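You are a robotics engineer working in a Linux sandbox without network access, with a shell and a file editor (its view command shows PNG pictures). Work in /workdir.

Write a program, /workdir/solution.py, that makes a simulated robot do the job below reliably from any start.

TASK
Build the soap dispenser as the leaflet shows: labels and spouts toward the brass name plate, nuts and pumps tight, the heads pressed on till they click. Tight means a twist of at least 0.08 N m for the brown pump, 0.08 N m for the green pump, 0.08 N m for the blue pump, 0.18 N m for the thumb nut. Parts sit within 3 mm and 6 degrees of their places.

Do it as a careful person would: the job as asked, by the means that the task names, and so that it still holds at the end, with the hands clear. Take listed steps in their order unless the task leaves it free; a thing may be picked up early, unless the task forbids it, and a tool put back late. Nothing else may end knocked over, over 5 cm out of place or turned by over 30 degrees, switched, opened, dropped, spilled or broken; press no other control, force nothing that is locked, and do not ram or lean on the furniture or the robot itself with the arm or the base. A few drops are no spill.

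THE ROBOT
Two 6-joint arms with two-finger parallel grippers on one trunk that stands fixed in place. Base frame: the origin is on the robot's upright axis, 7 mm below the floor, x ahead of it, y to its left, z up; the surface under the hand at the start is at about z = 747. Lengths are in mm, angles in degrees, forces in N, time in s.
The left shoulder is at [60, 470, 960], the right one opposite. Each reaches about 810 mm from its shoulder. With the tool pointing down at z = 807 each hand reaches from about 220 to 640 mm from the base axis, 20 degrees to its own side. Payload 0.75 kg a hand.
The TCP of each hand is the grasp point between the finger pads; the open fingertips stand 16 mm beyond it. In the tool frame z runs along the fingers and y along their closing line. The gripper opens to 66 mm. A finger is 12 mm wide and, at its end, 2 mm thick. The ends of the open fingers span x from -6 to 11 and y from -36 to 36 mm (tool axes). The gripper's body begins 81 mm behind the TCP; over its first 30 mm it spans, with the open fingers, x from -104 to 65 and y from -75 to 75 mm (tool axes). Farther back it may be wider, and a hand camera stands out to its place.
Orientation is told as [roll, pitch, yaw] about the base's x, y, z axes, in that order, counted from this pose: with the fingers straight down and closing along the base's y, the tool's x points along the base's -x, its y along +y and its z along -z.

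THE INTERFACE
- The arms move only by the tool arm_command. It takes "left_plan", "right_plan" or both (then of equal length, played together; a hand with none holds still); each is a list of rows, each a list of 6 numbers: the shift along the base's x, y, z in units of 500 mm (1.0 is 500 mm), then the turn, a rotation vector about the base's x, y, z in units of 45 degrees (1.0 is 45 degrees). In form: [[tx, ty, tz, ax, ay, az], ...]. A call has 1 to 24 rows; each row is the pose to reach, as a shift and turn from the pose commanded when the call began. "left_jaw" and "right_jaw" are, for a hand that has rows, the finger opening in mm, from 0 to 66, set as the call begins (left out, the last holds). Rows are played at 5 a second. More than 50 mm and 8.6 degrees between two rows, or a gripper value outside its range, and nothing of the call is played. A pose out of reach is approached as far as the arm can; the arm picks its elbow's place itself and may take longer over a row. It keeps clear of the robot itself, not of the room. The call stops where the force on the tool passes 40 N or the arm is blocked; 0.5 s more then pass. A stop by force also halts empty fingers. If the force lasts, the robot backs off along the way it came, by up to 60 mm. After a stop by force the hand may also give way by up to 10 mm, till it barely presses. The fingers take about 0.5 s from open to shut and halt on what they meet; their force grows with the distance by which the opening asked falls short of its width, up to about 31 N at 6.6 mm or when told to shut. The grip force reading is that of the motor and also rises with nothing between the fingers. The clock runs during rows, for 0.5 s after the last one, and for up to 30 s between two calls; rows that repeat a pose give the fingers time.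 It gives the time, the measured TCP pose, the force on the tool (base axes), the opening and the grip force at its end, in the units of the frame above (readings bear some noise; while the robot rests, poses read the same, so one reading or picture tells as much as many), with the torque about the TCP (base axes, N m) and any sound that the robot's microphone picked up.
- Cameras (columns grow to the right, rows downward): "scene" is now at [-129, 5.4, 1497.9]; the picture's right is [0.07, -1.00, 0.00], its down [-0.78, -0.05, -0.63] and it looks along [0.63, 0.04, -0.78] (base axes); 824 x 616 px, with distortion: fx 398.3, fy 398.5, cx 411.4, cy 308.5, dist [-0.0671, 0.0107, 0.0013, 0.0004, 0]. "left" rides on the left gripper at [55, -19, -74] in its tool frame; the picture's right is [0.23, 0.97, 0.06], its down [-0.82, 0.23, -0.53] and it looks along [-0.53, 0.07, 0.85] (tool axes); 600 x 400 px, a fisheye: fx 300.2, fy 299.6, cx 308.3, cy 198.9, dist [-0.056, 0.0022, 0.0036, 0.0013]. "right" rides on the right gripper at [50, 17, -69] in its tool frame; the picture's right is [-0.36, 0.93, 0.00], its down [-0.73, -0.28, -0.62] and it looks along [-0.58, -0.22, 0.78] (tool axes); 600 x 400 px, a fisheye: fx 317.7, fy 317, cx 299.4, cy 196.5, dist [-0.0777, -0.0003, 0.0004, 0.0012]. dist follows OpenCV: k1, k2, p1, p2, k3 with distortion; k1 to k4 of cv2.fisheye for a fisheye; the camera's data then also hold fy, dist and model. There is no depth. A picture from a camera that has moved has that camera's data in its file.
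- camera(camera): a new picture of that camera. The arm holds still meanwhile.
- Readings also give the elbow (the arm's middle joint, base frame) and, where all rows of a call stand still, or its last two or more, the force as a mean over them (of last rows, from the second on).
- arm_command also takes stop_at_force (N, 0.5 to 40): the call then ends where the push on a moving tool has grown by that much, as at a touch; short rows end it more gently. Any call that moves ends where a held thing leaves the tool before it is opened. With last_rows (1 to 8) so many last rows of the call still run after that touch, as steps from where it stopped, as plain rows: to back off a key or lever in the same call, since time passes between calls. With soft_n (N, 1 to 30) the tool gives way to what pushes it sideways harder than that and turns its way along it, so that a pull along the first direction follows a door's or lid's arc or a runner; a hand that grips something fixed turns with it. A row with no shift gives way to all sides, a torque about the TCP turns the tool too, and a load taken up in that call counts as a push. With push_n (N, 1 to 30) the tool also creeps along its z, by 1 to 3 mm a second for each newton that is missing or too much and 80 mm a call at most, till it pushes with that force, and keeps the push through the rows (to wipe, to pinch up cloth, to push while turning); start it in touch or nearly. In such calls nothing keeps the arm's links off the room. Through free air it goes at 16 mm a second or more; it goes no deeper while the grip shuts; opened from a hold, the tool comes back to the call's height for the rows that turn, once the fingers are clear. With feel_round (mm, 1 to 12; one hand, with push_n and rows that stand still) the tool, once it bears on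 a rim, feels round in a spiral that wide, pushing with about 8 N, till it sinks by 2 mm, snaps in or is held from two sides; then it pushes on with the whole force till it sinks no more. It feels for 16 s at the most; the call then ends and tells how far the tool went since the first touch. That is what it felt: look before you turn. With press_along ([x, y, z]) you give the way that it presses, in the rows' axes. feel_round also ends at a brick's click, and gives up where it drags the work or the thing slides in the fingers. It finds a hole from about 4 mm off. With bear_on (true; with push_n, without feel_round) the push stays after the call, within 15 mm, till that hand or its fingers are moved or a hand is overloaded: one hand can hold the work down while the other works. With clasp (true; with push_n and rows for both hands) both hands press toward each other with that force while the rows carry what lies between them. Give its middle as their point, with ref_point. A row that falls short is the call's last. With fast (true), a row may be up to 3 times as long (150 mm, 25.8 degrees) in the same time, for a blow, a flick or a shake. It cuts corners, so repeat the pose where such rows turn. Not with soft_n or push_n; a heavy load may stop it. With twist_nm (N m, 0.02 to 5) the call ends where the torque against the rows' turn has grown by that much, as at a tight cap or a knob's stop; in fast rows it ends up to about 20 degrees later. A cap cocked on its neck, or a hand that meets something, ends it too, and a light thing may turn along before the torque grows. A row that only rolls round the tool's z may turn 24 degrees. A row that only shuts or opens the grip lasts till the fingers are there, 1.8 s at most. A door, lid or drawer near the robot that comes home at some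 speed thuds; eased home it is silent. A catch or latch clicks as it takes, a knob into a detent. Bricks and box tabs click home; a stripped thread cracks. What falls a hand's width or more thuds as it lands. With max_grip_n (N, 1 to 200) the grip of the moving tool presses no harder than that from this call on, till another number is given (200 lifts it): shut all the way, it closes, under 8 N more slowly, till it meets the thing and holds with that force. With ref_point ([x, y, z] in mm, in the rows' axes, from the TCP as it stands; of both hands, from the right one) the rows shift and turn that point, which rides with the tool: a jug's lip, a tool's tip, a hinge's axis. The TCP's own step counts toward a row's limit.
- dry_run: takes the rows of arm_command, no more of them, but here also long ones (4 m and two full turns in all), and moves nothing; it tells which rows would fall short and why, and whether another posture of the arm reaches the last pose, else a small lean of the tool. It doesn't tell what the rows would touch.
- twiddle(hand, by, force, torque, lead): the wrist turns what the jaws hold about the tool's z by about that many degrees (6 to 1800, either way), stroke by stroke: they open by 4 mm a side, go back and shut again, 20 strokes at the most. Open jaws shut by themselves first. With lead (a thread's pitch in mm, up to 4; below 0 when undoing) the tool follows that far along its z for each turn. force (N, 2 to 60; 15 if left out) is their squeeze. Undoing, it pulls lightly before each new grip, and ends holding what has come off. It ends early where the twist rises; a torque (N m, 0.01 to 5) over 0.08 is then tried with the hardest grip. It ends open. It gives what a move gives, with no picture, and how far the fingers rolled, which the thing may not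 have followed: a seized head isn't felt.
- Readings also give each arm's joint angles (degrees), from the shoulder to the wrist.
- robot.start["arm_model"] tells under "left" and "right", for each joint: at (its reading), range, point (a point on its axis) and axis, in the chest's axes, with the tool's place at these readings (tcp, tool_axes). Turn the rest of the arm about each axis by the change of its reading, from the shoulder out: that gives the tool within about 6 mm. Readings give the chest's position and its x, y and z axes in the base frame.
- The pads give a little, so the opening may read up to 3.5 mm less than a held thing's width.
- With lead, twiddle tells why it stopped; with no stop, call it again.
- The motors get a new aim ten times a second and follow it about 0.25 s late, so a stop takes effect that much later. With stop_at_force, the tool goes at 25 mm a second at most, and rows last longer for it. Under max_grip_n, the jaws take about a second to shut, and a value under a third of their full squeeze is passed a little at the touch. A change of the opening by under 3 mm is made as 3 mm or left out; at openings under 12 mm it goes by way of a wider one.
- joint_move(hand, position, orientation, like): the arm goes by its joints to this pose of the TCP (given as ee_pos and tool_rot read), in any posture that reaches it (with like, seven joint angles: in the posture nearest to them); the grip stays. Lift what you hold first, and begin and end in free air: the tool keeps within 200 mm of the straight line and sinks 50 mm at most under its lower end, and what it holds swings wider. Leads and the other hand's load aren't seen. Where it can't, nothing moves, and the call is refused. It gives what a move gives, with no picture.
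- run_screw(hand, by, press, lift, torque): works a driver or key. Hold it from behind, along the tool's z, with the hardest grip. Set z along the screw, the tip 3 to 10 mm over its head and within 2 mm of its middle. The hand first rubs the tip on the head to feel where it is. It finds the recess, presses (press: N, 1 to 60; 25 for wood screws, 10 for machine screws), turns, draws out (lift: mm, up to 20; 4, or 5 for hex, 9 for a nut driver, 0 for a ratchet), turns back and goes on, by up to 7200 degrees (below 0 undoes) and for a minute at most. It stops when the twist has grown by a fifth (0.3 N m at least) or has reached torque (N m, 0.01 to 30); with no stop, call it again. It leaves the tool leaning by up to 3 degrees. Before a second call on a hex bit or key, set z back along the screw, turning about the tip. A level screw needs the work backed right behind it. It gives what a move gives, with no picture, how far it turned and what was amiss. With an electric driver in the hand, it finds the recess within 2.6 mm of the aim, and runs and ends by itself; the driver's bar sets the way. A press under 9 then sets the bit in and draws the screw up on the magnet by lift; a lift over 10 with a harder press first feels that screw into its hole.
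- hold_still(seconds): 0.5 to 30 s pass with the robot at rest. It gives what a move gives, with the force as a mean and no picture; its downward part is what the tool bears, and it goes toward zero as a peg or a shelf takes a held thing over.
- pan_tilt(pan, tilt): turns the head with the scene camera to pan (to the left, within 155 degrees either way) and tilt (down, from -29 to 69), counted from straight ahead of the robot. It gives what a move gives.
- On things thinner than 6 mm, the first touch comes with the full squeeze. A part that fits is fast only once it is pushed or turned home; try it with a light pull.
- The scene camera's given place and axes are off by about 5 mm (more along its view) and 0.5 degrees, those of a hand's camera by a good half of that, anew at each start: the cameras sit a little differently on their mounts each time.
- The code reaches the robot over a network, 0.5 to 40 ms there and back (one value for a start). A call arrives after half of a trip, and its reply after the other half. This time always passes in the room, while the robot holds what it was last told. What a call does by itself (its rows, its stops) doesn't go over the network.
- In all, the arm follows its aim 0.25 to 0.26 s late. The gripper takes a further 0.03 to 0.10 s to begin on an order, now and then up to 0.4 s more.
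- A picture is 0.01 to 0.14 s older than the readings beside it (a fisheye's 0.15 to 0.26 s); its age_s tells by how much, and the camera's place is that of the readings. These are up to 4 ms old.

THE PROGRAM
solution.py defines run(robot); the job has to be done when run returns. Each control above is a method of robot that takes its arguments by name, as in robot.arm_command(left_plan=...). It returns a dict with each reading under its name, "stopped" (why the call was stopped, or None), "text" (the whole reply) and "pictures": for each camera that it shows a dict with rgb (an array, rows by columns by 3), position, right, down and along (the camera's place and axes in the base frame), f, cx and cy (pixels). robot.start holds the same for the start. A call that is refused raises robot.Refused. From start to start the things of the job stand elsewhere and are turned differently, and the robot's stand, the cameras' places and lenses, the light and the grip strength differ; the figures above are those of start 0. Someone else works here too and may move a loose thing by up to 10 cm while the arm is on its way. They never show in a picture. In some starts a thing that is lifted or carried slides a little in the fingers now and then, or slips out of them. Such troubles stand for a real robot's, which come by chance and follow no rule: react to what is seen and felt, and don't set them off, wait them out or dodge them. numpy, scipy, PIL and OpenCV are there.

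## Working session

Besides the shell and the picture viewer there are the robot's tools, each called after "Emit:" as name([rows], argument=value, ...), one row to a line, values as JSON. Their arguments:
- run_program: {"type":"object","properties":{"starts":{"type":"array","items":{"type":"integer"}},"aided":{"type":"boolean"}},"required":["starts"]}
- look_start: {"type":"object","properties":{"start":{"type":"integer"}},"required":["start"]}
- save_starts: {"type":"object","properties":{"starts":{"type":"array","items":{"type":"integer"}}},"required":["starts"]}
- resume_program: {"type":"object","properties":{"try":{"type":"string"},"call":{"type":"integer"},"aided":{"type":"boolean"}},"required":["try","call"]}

Start 0 reads:
t: 0.0
left_ee_pos: [424.8, 342.2, 1071.1]
left_tool_rot: [0.4, 0.8, -0.1]
left_force: [0.2, -0.1, 0.4]
left_wrist_torque: [-0.01, 0.01, 0.01]
left_opening: 66.0
left_grasp_force: 0.2
left_joint angles: [19.3, 5.9, 0.0, 80.5, -0.1, 94.5, 19.2]
left_elbow: [144.9, 440.0, 1252.0]
right_ee_pos: [397.2, -122.8, 970.0]
right_tool_rot: [-0.7, 0.8, 0.3]
right_force: [-0.3, -0.2, 0.0]
right_wrist_torque: [0.03, -0.01, 0.01]
right_opening: 66.0
right_grasp_force: 0.0
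right_joint angles: [45.8, 27.0, 0.0, 68.8, 0.1, 85.2, 45.4]
right_elbow: [191.9, -333.9, 1199.9]
chest position: [-0.2, 0.1, 960.1]
chest axes: [[1.0, -0.0004, 0.0], [0.0004, 1.0, 0.0], [0.0, 0.0, 1.0]]
head pan, tilt: [3.9, 51.1]
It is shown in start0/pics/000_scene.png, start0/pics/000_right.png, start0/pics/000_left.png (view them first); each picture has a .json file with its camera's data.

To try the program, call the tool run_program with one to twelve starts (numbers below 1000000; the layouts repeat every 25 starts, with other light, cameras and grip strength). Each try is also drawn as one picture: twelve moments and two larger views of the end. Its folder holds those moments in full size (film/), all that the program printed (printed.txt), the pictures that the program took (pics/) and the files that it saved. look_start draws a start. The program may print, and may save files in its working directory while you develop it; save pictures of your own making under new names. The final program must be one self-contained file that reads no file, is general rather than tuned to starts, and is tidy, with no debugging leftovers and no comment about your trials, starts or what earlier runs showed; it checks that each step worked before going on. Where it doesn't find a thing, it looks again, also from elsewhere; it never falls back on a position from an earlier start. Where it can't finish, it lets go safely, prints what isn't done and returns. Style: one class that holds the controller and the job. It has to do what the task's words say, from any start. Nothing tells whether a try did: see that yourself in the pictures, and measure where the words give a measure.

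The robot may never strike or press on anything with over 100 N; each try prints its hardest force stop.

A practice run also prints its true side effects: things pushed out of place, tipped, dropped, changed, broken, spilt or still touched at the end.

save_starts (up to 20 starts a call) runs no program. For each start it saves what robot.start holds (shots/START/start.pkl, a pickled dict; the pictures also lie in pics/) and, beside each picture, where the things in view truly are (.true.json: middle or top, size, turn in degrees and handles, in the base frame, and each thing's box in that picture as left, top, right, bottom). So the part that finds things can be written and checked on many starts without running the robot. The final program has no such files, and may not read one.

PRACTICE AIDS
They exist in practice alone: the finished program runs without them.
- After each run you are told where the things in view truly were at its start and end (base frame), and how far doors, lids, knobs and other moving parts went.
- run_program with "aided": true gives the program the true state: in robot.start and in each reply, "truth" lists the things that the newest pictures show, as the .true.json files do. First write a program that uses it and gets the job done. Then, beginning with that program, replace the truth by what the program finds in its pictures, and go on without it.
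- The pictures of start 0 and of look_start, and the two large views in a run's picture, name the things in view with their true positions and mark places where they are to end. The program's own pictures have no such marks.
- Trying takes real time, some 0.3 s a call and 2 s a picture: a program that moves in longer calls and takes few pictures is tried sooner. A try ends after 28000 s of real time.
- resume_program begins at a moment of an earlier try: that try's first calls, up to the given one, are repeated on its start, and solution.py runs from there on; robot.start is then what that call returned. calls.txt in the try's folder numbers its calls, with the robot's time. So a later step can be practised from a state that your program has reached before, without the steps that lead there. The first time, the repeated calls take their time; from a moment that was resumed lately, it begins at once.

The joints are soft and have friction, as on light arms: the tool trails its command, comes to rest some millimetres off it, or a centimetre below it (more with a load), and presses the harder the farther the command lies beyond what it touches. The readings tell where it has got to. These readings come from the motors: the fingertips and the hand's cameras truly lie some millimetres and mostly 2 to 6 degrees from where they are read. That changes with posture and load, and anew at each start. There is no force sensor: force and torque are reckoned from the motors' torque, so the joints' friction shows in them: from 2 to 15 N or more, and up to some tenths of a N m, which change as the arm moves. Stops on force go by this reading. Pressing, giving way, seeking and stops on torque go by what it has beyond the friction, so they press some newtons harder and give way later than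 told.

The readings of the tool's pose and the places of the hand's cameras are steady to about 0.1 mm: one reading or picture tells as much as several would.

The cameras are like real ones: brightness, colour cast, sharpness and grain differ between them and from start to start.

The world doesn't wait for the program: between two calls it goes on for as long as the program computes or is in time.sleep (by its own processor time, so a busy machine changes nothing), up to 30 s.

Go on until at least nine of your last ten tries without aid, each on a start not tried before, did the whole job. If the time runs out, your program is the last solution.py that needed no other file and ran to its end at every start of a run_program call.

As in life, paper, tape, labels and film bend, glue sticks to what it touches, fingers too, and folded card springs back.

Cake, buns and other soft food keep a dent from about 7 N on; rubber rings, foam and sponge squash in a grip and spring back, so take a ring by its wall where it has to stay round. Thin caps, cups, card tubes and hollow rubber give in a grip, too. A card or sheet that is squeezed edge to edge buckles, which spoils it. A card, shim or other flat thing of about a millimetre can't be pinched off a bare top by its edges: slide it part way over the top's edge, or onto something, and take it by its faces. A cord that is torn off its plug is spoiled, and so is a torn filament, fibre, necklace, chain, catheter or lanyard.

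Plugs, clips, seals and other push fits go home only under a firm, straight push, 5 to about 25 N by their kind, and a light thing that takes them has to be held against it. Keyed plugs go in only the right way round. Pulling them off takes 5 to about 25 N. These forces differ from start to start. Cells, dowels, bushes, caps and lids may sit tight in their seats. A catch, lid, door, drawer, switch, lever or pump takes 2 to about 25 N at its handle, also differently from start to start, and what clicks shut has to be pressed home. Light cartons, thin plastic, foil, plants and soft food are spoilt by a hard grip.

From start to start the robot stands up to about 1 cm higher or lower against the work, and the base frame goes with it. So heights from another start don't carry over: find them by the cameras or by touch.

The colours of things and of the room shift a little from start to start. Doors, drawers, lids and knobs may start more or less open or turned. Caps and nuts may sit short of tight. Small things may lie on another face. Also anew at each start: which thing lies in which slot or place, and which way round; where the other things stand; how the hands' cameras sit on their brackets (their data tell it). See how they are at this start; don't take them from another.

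```bash
cd /workdir; ls -laR . | head -60; cat start0/pics/*.json; nproc; free -g; python3 -c "import cv2, scipy, numpy; print(cv2.__version__, scipy.__version__, numpy.__version__)"
```

```text
.:
total 16
drwxr-xr-x  4 agent agent 4096 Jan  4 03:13 .
drwxr-xr-x 22 root  root  4096 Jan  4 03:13 ..
drwxr-xr-x  2 agent agent 4096 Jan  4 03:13 pics
drwxr-xr-x  3 agent agent 4096 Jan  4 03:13 start0

./pics:
total 8
drwxr-xr-x 2 agent agent 4096 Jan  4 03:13 .
drwxr-xr-x 4 agent agent 4096 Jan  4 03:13 ..

./start0:
total 12
drwxr-xr-x 3 agent agent 4096 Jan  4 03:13 .
drwxr-xr-x 4 agent agent 4096 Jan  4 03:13 ..
drwxr-xr-x 2 agent agent 4096 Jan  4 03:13 pics

./start0/pics:
total 1368
drwxr-xr-x 2 agent agent   4096 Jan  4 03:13 .
drwxr-xr-x 3 agent agent   4096 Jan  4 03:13 ..
-rw-r--r-- 1 agent agent    272 Jan  1  1970 000_left.json
-rw-r--r-- 1 agent agent 376436 Jan  1  1970 000_left.png
-rw-r--r-- 1 agent agent    275 Jan  1  1970 000_right.json
-rw-r--r-- 1 agent agent 322246 Jan  1  1970 000_right.png
-rw-r--r-- 1 agent agent    272 Jan  1  1970 000_scene.json
-rw-r--r-- 1 agent agent 677943 Jan  1  1970 000_scene.png
{"position": [369.8, 324.2, 1146.0], "right": [-0.2289, 0.9722, -0.0495], "down": [0.8241, 0.2205, 0.5218], "along": [0.5181, 0.0787, -0.8517], "f": 300.2, "cx": 308.3, "cy": 198.9, "fy": 299.6, "dist": [-0.056, 0.0022, 0.0036, 0.0013], "model": "fisheye", "age_s": 0.205}{"position": [347.7, -104.5, 1038.9], "right": [0.3545, 0.935, -0.0134], "down": [0.7389, -0.2713, 0.6167], "along": [0.5729, -0.2286, -0.7871], "f": 317.7, "cx": 299.4, "cy": 196.5, "fy": 317.0, "dist": [-0.0777, -0.0003, 0.0004, 0.0012], "model": "fisheye", "age_s": 0.218}{"position": [-129.0, 5.4, 1497.9], "right": [0.0682, -0.9977, 0.0], "down": [-0.7764, -0.0531, -0.628], "along":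 [0.6265, 0.0428, -0.7782], "f": 398.3, "cx": 411.4, "cy": 308.5, "fy": 398.5, "dist": [-0.0671, 0.0107, 0.0013, 0.0004, 0], "model": "radial", "age_s": 0.036}2
               total        used        free      shared  buff/cache   available
Mem:               3           0           3           0           0           3
Swap:              0           0           0
4.12.0 1.16.1 2.3.5
```

View /workdir/start0/pics/000_scene.png

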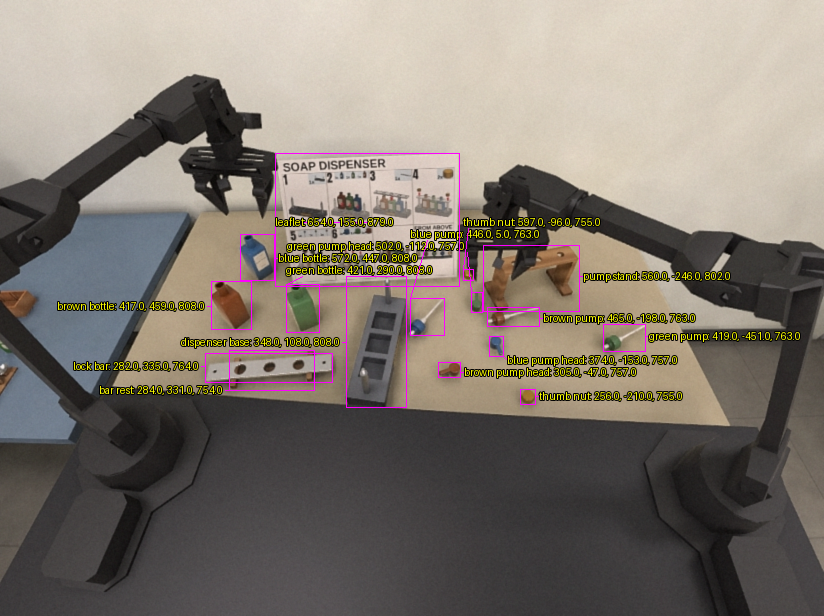

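View /workdir/start0/pics/000_right.png

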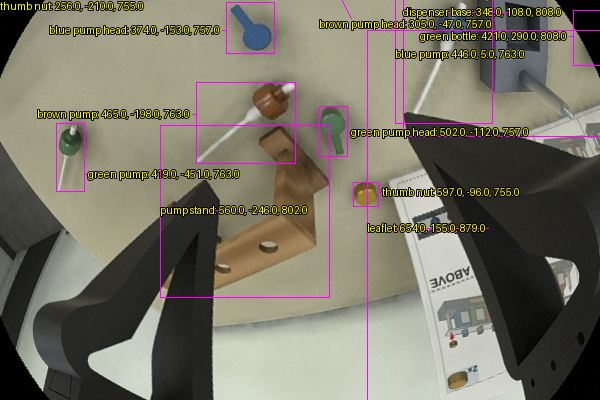

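View /workdir/start0/pics/000_left.png

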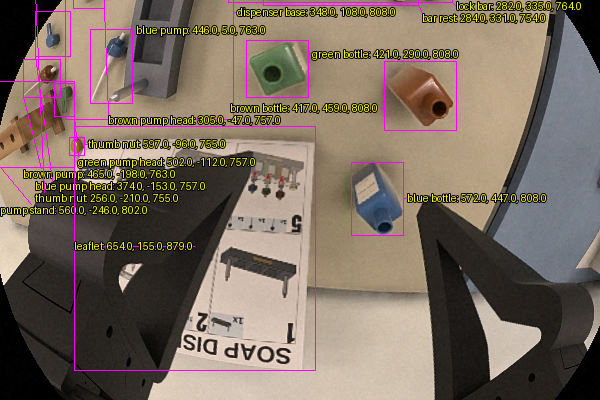

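Emit:
save_starts(starts=[0,1,2,3,4,5,6,7,8,9,10,11])

```text
shots/0: start.pkl, pics/000_scene.true.json, pics/000_right.true.json, pics/000_left.true.json
shots/1: start.pkl, pics/000_scene.true.json, pics/000_right.true.json, pics/000_left.true.json
shots/2: start.pkl, pics/000_scene.true.json, pics/000_right.true.json, pics/000_left.true.json
shots/3: start.pkl, pics/000_scene.true.json, pics/000_right.true.json, pics/000_left.true.json
shots/4: start.pkl, pics/000_scene.true.json, pics/000_right.true.json, pics/000_left.true.json
shots/5: start.pkl, pics/000_scene.true.json, pics/000_right.true.json, pics/000_left.true.json
shots/6: start.pkl, pics/000_scene.true.json, pics/000_right.true.json, pics/000_left.true.json
shots/7: start.pkl, pics/000_scene.true.json, pics/000_right.true.json, pics/000_left.true.json
shots/8: start.pkl, pics/000_scene.true.json, pics/000_right.true.json, pics/000_left.true.json
shots/9: start.pkl, pics/000_scene.true.json, pics/000_right.true.json, pics/000_left.true.json
shots/10: start.pkl, pics/000_scene.true.json, pics/000_right.true.json, pics/000_left.true.json
shots/11: start.pkl, pics/000_scene.true.json, pics/000_right.true.json, pics/000_left.true.json
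```

Emit:
look_start(start=1)

```text
t: 0.0
left_ee_pos: [381.4, 169.0, 969.4]
left_tool_rot: [0.6, 0.6, -0.2]
left_force: [0.5, 0.7, 1.5]
left_wrist_torque: [-0.03, -0.02, -0.01]
left_opening: 66.0
left_grasp_force: 0.2
left_joint angles: [43.1, 17.9, 0.0, 83.2, 0.0, 79.7, 42.9]
left_elbow: [169.1, 368.0, 1227.1]
right_ee_pos: [322.8, -141.2, 994.7]
right_tool_rot: [-0.7, 0.6, 0.3]
right_force: [-0.3, 0.9, 0.0]
right_wrist_torque: [0.01, 0.01, 0.02]
right_opening: 66.0
right_grasp_force: 0.1
right_joint angles: [51.4, 13.4, 0.0, 85.0, 0.0, 82.6, 51.0]
right_elbow: [139.1, -371.1, 1238.0]
chest position: [0.2, -0.1, 960.2]
chest axes: [[1.0, 0.0, 0.0], [0.0, 1.0, 0.0], [0.0, 0.0, 1.0]]
head pan, tilt: [3.2, 54.7]
pictures: runs/002_start1/pics/000_scene.png, runs/002_start1/pics/000_right.png, runs/002_start1/pics/000_left.png
```

```bash
cd /workdir; ls -R shots/0 runs; cat shots/0/pics/000_scene.true.json; python3 -c "
import pickle
s=pickle.load(open('shots/0/start.pkl','rb'))
for k,v in s.items():
    if k=='pictures':
        for c,p in v.items(): print(c,{a:(b if a!='rgb' else b.shape) for a,b in p.items()})
    else: print(k,':',v)
"
```

```text
runs:
002_start1

runs/002_start1:
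pics

runs/002_start1/pics:
000_left.json
000_left.png
000_right.json
000_right.png
000_scene.json
000_scene.png

shots/0:
pics
start.pkl

shots/0/pics:
000_left.json
000_left.png
000_left.true.json
000_right.json
000_right.png
000_right.true.json
000_scene.json
000_scene.png
000_scene.true.json
{"time_s": 0.0, "things": [{"name": "dispenser base", "centre": [348.0, 108.0, 808.0], "size": [270.0, 78.0, 122.0], "yaw": -5.0, "tilt": 0, "foot_top_z": [747.0, 868.0], "box": [346, 276, 406, 407]}, {"name": "brown bottle", "centre": [417.0, 459.0, 808.0], "size": [48.0, 48.0, 122.0], "yaw": 147.0, "tilt": 0, "foot_top_z": [747.0, 869.0], "box": [211, 281, 251, 329]}, {"name": "green bottle", "centre": [421.0, 290.0, 808.0], "size": [48.0, 48.0, 122.0], "yaw": -147.0, "tilt": 0, "foot_top_z": [747.0, 869.0], "box": [286, 284, 319, 332]}, {"name": "blue bottle", "centre": [572.0, 447.0, 808.0], "size": [48.0, 48.0, 122.0], "yaw": -36.0, "tilt": 0, "foot_top_z": [747.0, 869.0], "box": [240, 234, 274, 280]}, {"name": "lock bar", "centre": [282.0, 335.0, 764.0], "size": [264.0, 40.0, 6.0], "yaw": 100.0, "tilt": 0, "foot_top_z": [761.0, 767.0], "box": [205, 353, 332, 382]}, {"name": "brown pump", "centre": [465.0, -198.0, 763.0], "size": [32.0, 32.0, 134.0], "yaw": -68.0, "tilt": 90, "foot_top_z": [747.0, 779.0], "box": [487, 307, 539, 326]}, {"name": "brown pump head", "centre": [305.0, -47.0, 757.0], "size": [25.0, 48.0, 20.0], "yaw": -154.0, "tilt": 0, "foot_top_z": [747.0, 767.0], "box": [438, 362, 460, 377]}, {"name": "green pump", "centre": [419.0, -451.0, 763.0], "size": [32.0, 32.0, 134.0], "yaw": -59.0, "tilt": 90, "foot_top_z": [747.0, 779.0], "box": [603, 324, 645, 351]}, {"name": "green pump head", "centre": [502.0, -112.0, 757.0], "size": [25.0, 48.0, 20.0], "yaw": 89.0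, "tilt": 0, "foot_top_z": [747.0, 767.0], "box": [471, 292, 482, 312]}, {"name": "blue pump", "centre": [446.0, 5.0, 763.0], "size": [32.0, 32.0, 134.0], "yaw": -32.0, "tilt": 90, "foot_top_z": [747.0, 779.0], "box": [410, 298, 444, 335]}, {"name": "blue pump head", "centre": [374.0, -153.0, 757.0], "size": [25.0, 48.0, 20.0], "yaw": -75.0, "tilt": 0, "foot_top_z": [747.0, 767.0], "box": [489, 336, 503, 356]}, {"name": "thumb nut", "centre": [256.0, -210.0, 755.0], "size": [26.0, 26.0, 16.0], "yaw": -4.0, "tilt": 0, "foot_top_z": [747.0, 763.0], "box": [520, 389, 535, 404]}, {"name": "thumb nut", "centre": [597.0, -96.0, 755.0], "size": [26.0, 26.0, 16.0], "yaw": -38.0, "tilt": 0, "foot_top_z": [747.0, 763.0], "box": [463, 269, 473, 280]}, {"name": "pump stand", "centre": [560.0, -246.0, 802.0], "size": [206.0, 90.0, 110.0], "yaw": -70.0, "tilt": 0, "foot_top_z": [747.0, 857.0], "box": [483, 245, 579, 311]}, {"name": "bar rest", "centre": [284.0, 331.0, 754.0], "size": [172.0, 70.0, 14.0], "yaw": -79.0, "tilt": 0, "foot_top_z": [747.0, 761.0], "box": [229, 350, 314, 390]}, {"name": "leaflet", "centre": [654.0, 155.0, 879.0], "size": [420.0, 193.0, 265.0], "yaw": -82.0, "tilt": 0, "foot_top_z": [747.0, 1012.0], "box": [275, 153, 459, 286]}]}stopped : None
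text : t: 0.0
left_ee_pos: [424.8, 342.2, 1071.1]
left_tool_rot: [0.4, 0.8, -0.1]
left_force: [0.2, -0.1, 0.4]
left_wrist_torque: [-0.01, 0.01, 0.01]
left_opening: 66.0
left_grasp_force: 0.2
left_joint angles: [19.3, 5.9, 0.0, 80.5, -0.1, 94.5, 19.2]
left_elbow: [144.9, 440.0, 1252.0]
right_ee_pos: [397.2, -122.8, 970.0]
right_tool_rot: [-0.7, 0.8, 0.3]
right_force: [-0.3, -0.2, 0.0]
right_wrist_torque: [0.03, -0.01, 0.01]
right_opening: 66.0
right_grasp_force: 0.0
right_joint angles: [45.8, 27.0, 0.0, 68.8, 0.1, 85.2, 45.4]
right_elbow: [191.9, -333.9, 1199.9]
chest position: [-0.2, 0.1, 960.1]
chest axes: [[1.0, -0.0004, 0.0], [0.0004, 1.0, 0.0], [0.0, 0.0, 1.0]]
head pan, tilt: [3.9, 51.1]
t : 0.0
left_ee_pos : [424.8, 342.2, 1071.1]
left_tool_rot : [0.4, 0.8, -0.1]
left_force : [0.2, -0.1, 0.4]
left_wrist_torque : [-0.01, 0.01, 0.01]
left_opening : 66.0
left_grasp_force : 0.2
left_joint angles : [19.3, 5.9, 0.0, 80.5, -0.1, 94.5, 19.2]
left_elbow : [144.9, 440.0, 1252.0]
right_ee_pos : [397.2, -122.8, 970.0]
right_tool_rot : [-0.7, 0.8, 0.3]
right_force : [-0.3, -0.2, 0.0]
right_wrist_torque : [0.03, -0.01, 0.01]
right_opening : 66.0
right_grasp_force : 0.0
right_joint angles : [45.8, 27.0, 0.0, 68.8, 0.1, 85.2, 45.4]
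right_elbow : [191.9, -333.9, 1199.9]
chest position : [-0.2, 0.1, 960.1]
chest axes : [[1.0, -0.0004, 0.0], [0.0004, 1.0, 0.0], [0.0, 0.0, 1.0]]
head pan, tilt : [3.9, 51.1]
scene {'position': array([-129. ,    5.4, 1497.9]), 'right': array([ 0.0682, -0.9977,  0.    ]), 'down': array([-0.7764, -0.0531, -0.628 ]), 'along': array([ 0.6265,  0.0428, -0.7782]), 'f': 398.3, 'cx': 411.4, 'cy': 308.5, 'fy': 398.5, 'dist': array([-0.0671,  0.0107,  0.0013,  0.0004,  0.    ]), 'model': 'radial', 'age_s': 0.036, 'rgb': (616, 824, 3)}
right {'position': array([ 347.7, -104.5, 1038.9]), 'right': array([ 0.3545,  0.935 , -0.0134]), 'down': array([ 0.7389, -0.2713,  0.6167]), 'along': array([ 0.5729, -0.2286, -0.7871]), 'f': 317.7, 'cx': 299.4, 'cy': 196.5, 'fy': 317.0, 'dist': array([-0.0777, -0.0003,  0.0004,  0.0012]), 'model': 'fisheye', 'age_s': 0.218, 'rgb': (400, 600, 3)}
left {'position': array([ 369.8,  324.2, 1146. ]), 'right': array([-0.2289,  0.9722, -0.0495]), 'down': array([0.8241, 0.2205, 0.5218]), 'along': array([ 0.5181,  0.0787, -0.8517]), 'f': 300.2, 'cx': 308.3, 'cy': 198.9, 'fy': 299.6, 'dist': array([-0.056 ,  0.0022,  0.0036,  0.0013]), 'model': 'fisheye', 'age_s': 0.205, 'rgb': (400, 600, 3)}
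arm_model : {'left': {'at': [19.33, 5.92, 0.0, 80.54, -0.12, 94.5, 19.17], 'range': [[-175.0, 175.0], [-104.0, 70.0], [0.0, 0.0], [2.0, 178.0], [-175.0, 175.0], [-105.0, 126.0], [-175.0, 175.0]], 'point': [[60.0, 470.0, -48.0], [60.0, 470.0, 0.0], [60.0, 470.0, 0.0], [145.1, 440.2, 292.3], [333.4, 374.1, 304.6], [427.6, 341.1, 310.8], [426.0, 341.9, 206.1]], 'axis': [[0.0, 0.0, -1.0], [0.331, 0.9436, 0.0], [0.0, 0.0, 0.0], [0.331, 0.9436, 0.0], [-0.9418, 0.3303, -0.0617], [0.3308, 0.9437, 0.0021], [0.0151, -0.0075, 0.9999]], 'slides': [False, False, False, False, False, False, False], 'tcp': [424.7, 342.6, 111.1], 'tool_axes': [[-0.9999, 0.0018, 0.0143], [0.0019, 1.0, 0.0075], [-0.0143, 0.0075, -0.9999]]}, 'right': {'at': [45.84, 27.03, 0.0, 68.83, 0.06, 85.22, 45.44], 'range': [[-175.0, 175.0], [-104.0, 70.0], [0.0, 0.0], [2.0, 178.0], [-175.0, 175.0], [-105.0, 126.0], [-175.0, 175.0]], 'point': [[60.0, -470.0, -48.1], [60.0, -470.0, 0.0], [60.0, -470.0, 0.0], [191.9, -334.1, 240.2], [330.5, -191.4, 219.7], [399.8, -120.0, 209.5], [398.4, -121.4, 104.8]], 'axis': [[0.0, 0.0, 1.0], [-0.7174, 0.6967, 0.0], [0.0, 0.0, 0.0], [-0.7174, 0.6967, 0.0], [0.693, 0.7137, -0.1021], [-0.7173, 0.6967, 0.001], [-0.0138, -0.0127, -0.9998]], 'slides': [False, False, False, False, False, False, False], 'tcp': [397.2, -122.6, 9.8], 'tool_axes': [[-0.9999, -0.0061, 0.0131], [-0.0062, 0.9999, -0.0126], [-0.013, -0.0127, -0.9998]]}}
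```

View /workdir/runs/002_start1/pics/000_scene.png

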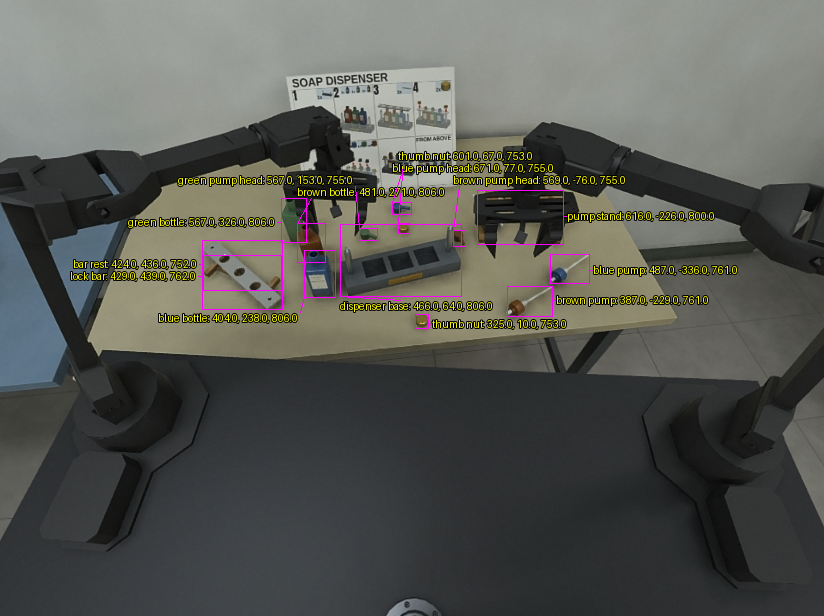

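```bash
cd /workdir; mkdir -p v; cat > crop.py <<'E'
import sys,cv2
p=sys.argv[1]; x0,y0,x1,y1=map(int,sys.argv[2:6]); s=float(sys.argv[6]); out=sys.argv[7] if len(sys.argv)>7 else 'v/c.png'
im=cv2.imread(p)[y0:y1,x0:x1]
cv2.imwrite(out,cv2.resize(im,None,fx=s,fy=s,interpolation=cv2.INTER_CUBIC))
E
python3 crop.py shots/0/pics/000_scene.png 270 145 470 295 6 v/a.png
python3 - <<'E'
import cv2,numpy as np
ims=[cv2.resize(cv2.imread(f'/workdir/shots/{i}/pics/000_scene.png')[50:430,130:730],None,fx=1.0,fy=1.0) for i in range(12)]
cv2.imwrite('/workdir/v/b.png',np.vstack([np.hstack(ims[i*3:i*3+3]) for i in range(4)]))
E
```

```text
(no output)
```

View /workdir/v/a.png

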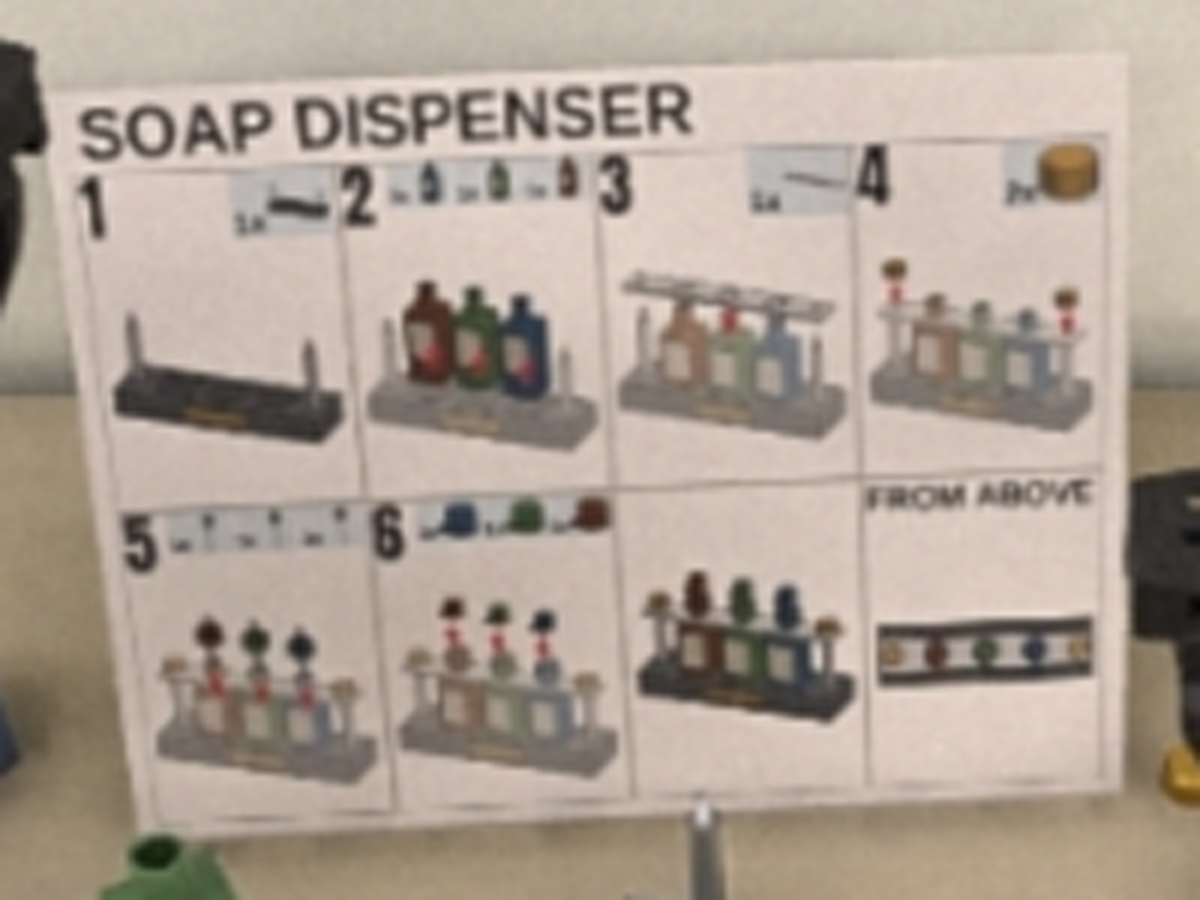

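View /workdir/v/b.png

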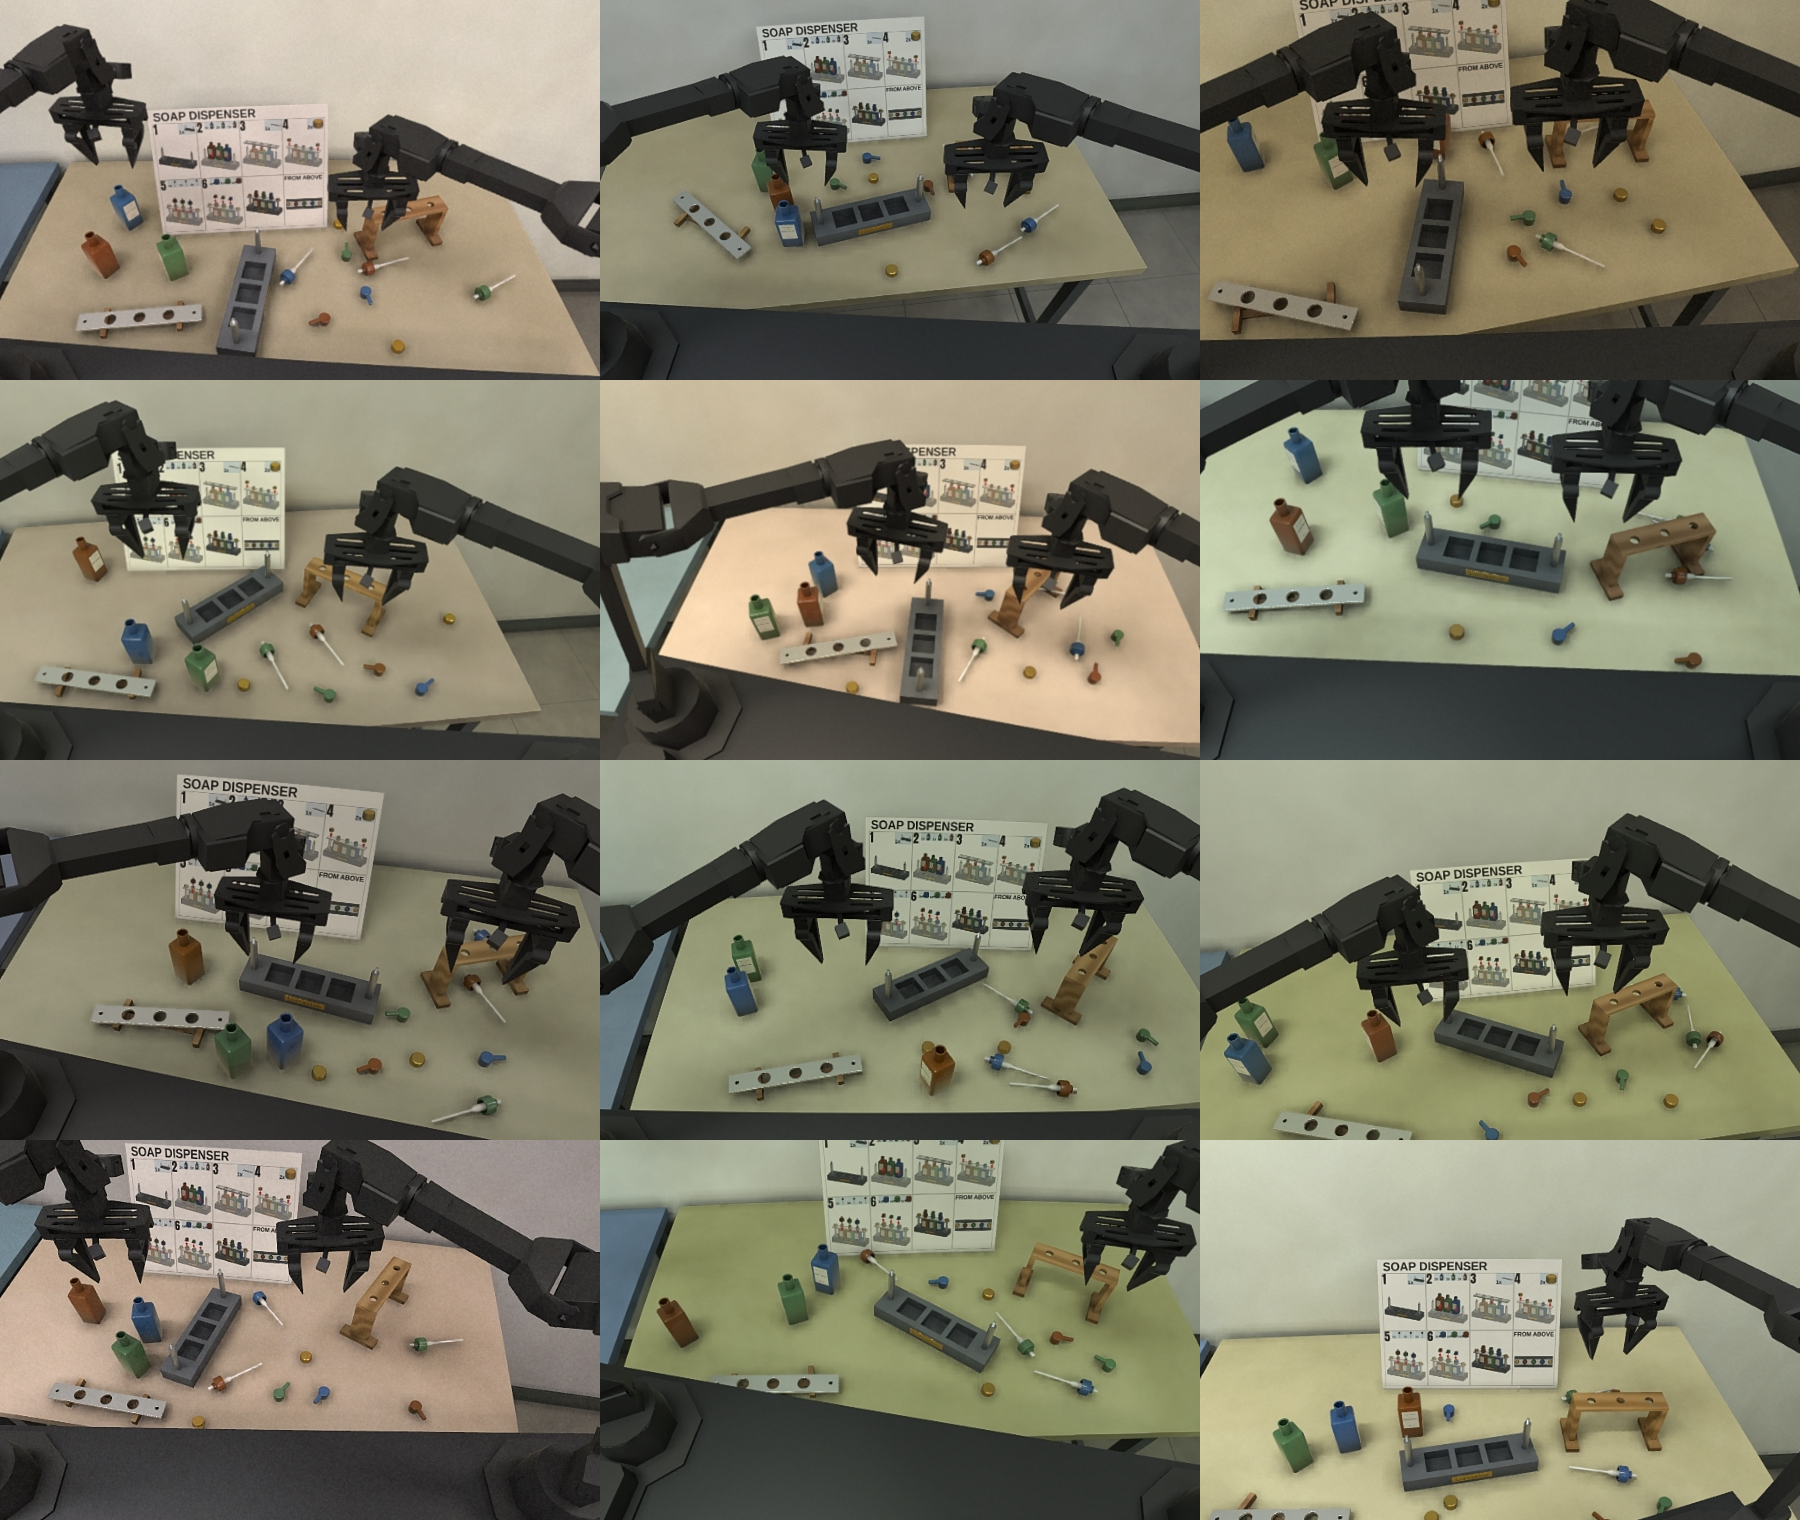

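Emit:
save_starts(starts=[12,13,14,15,16,17,18,19,20,21,22,23,24,25,26,27])

```text
shots/12: start.pkl, pics/000_scene.true.json, pics/000_right.true.json, pics/000_left.true.json
shots/13: start.pkl, pics/000_scene.true.json, pics/000_right.true.json, pics/000_left.true.json
shots/14: start.pkl, pics/000_scene.true.json, pics/000_right.true.json, pics/000_left.true.json
shots/15: start.pkl, pics/000_scene.true.json, pics/000_right.true.json, pics/000_left.true.json
shots/16: start.pkl, pics/000_scene.true.json, pics/000_right.true.json, pics/000_left.true.json
shots/17: start.pkl, pics/000_scene.true.json, pics/000_right.true.json, pics/000_left.true.json
shots/18: start.pkl, pics/000_scene.true.json, pics/000_right.true.json, pics/000_left.true.json
shots/19: start.pkl, pics/000_scene.true.json, pics/000_right.true.json, pics/000_left.true.json
shots/20: start.pkl, pics/000_scene.true.json, pics/000_right.true.json, pics/000_left.true.json
shots/21: start.pkl, pics/000_scene.true.json, pics/000_right.true.json, pics/000_left.true.json
shots/22: start.pkl, pics/000_scene.true.json, pics/000_right.true.json, pics/000_left.true.json
shots/23: start.pkl, pics/000_scene.true.json, pics/000_right.true.json, pics/000_left.true.json
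shots/24: start.pkl, pics/000_scene.true.json, pics/000_right.true.json, pics/000_left.true.json
shots/25: start.pkl, pics/000_scene.true.json, pics/000_right.true.json, pics/000_left.true.json
shots/26: start.pkl, pics/000_scene.true.json, pics/000_right.true.json, pics/000_left.true.json
shots/27: start.pkl, pics/000_scene.true.json, pics/000_right.true.json, pics/000_left.true.json
```

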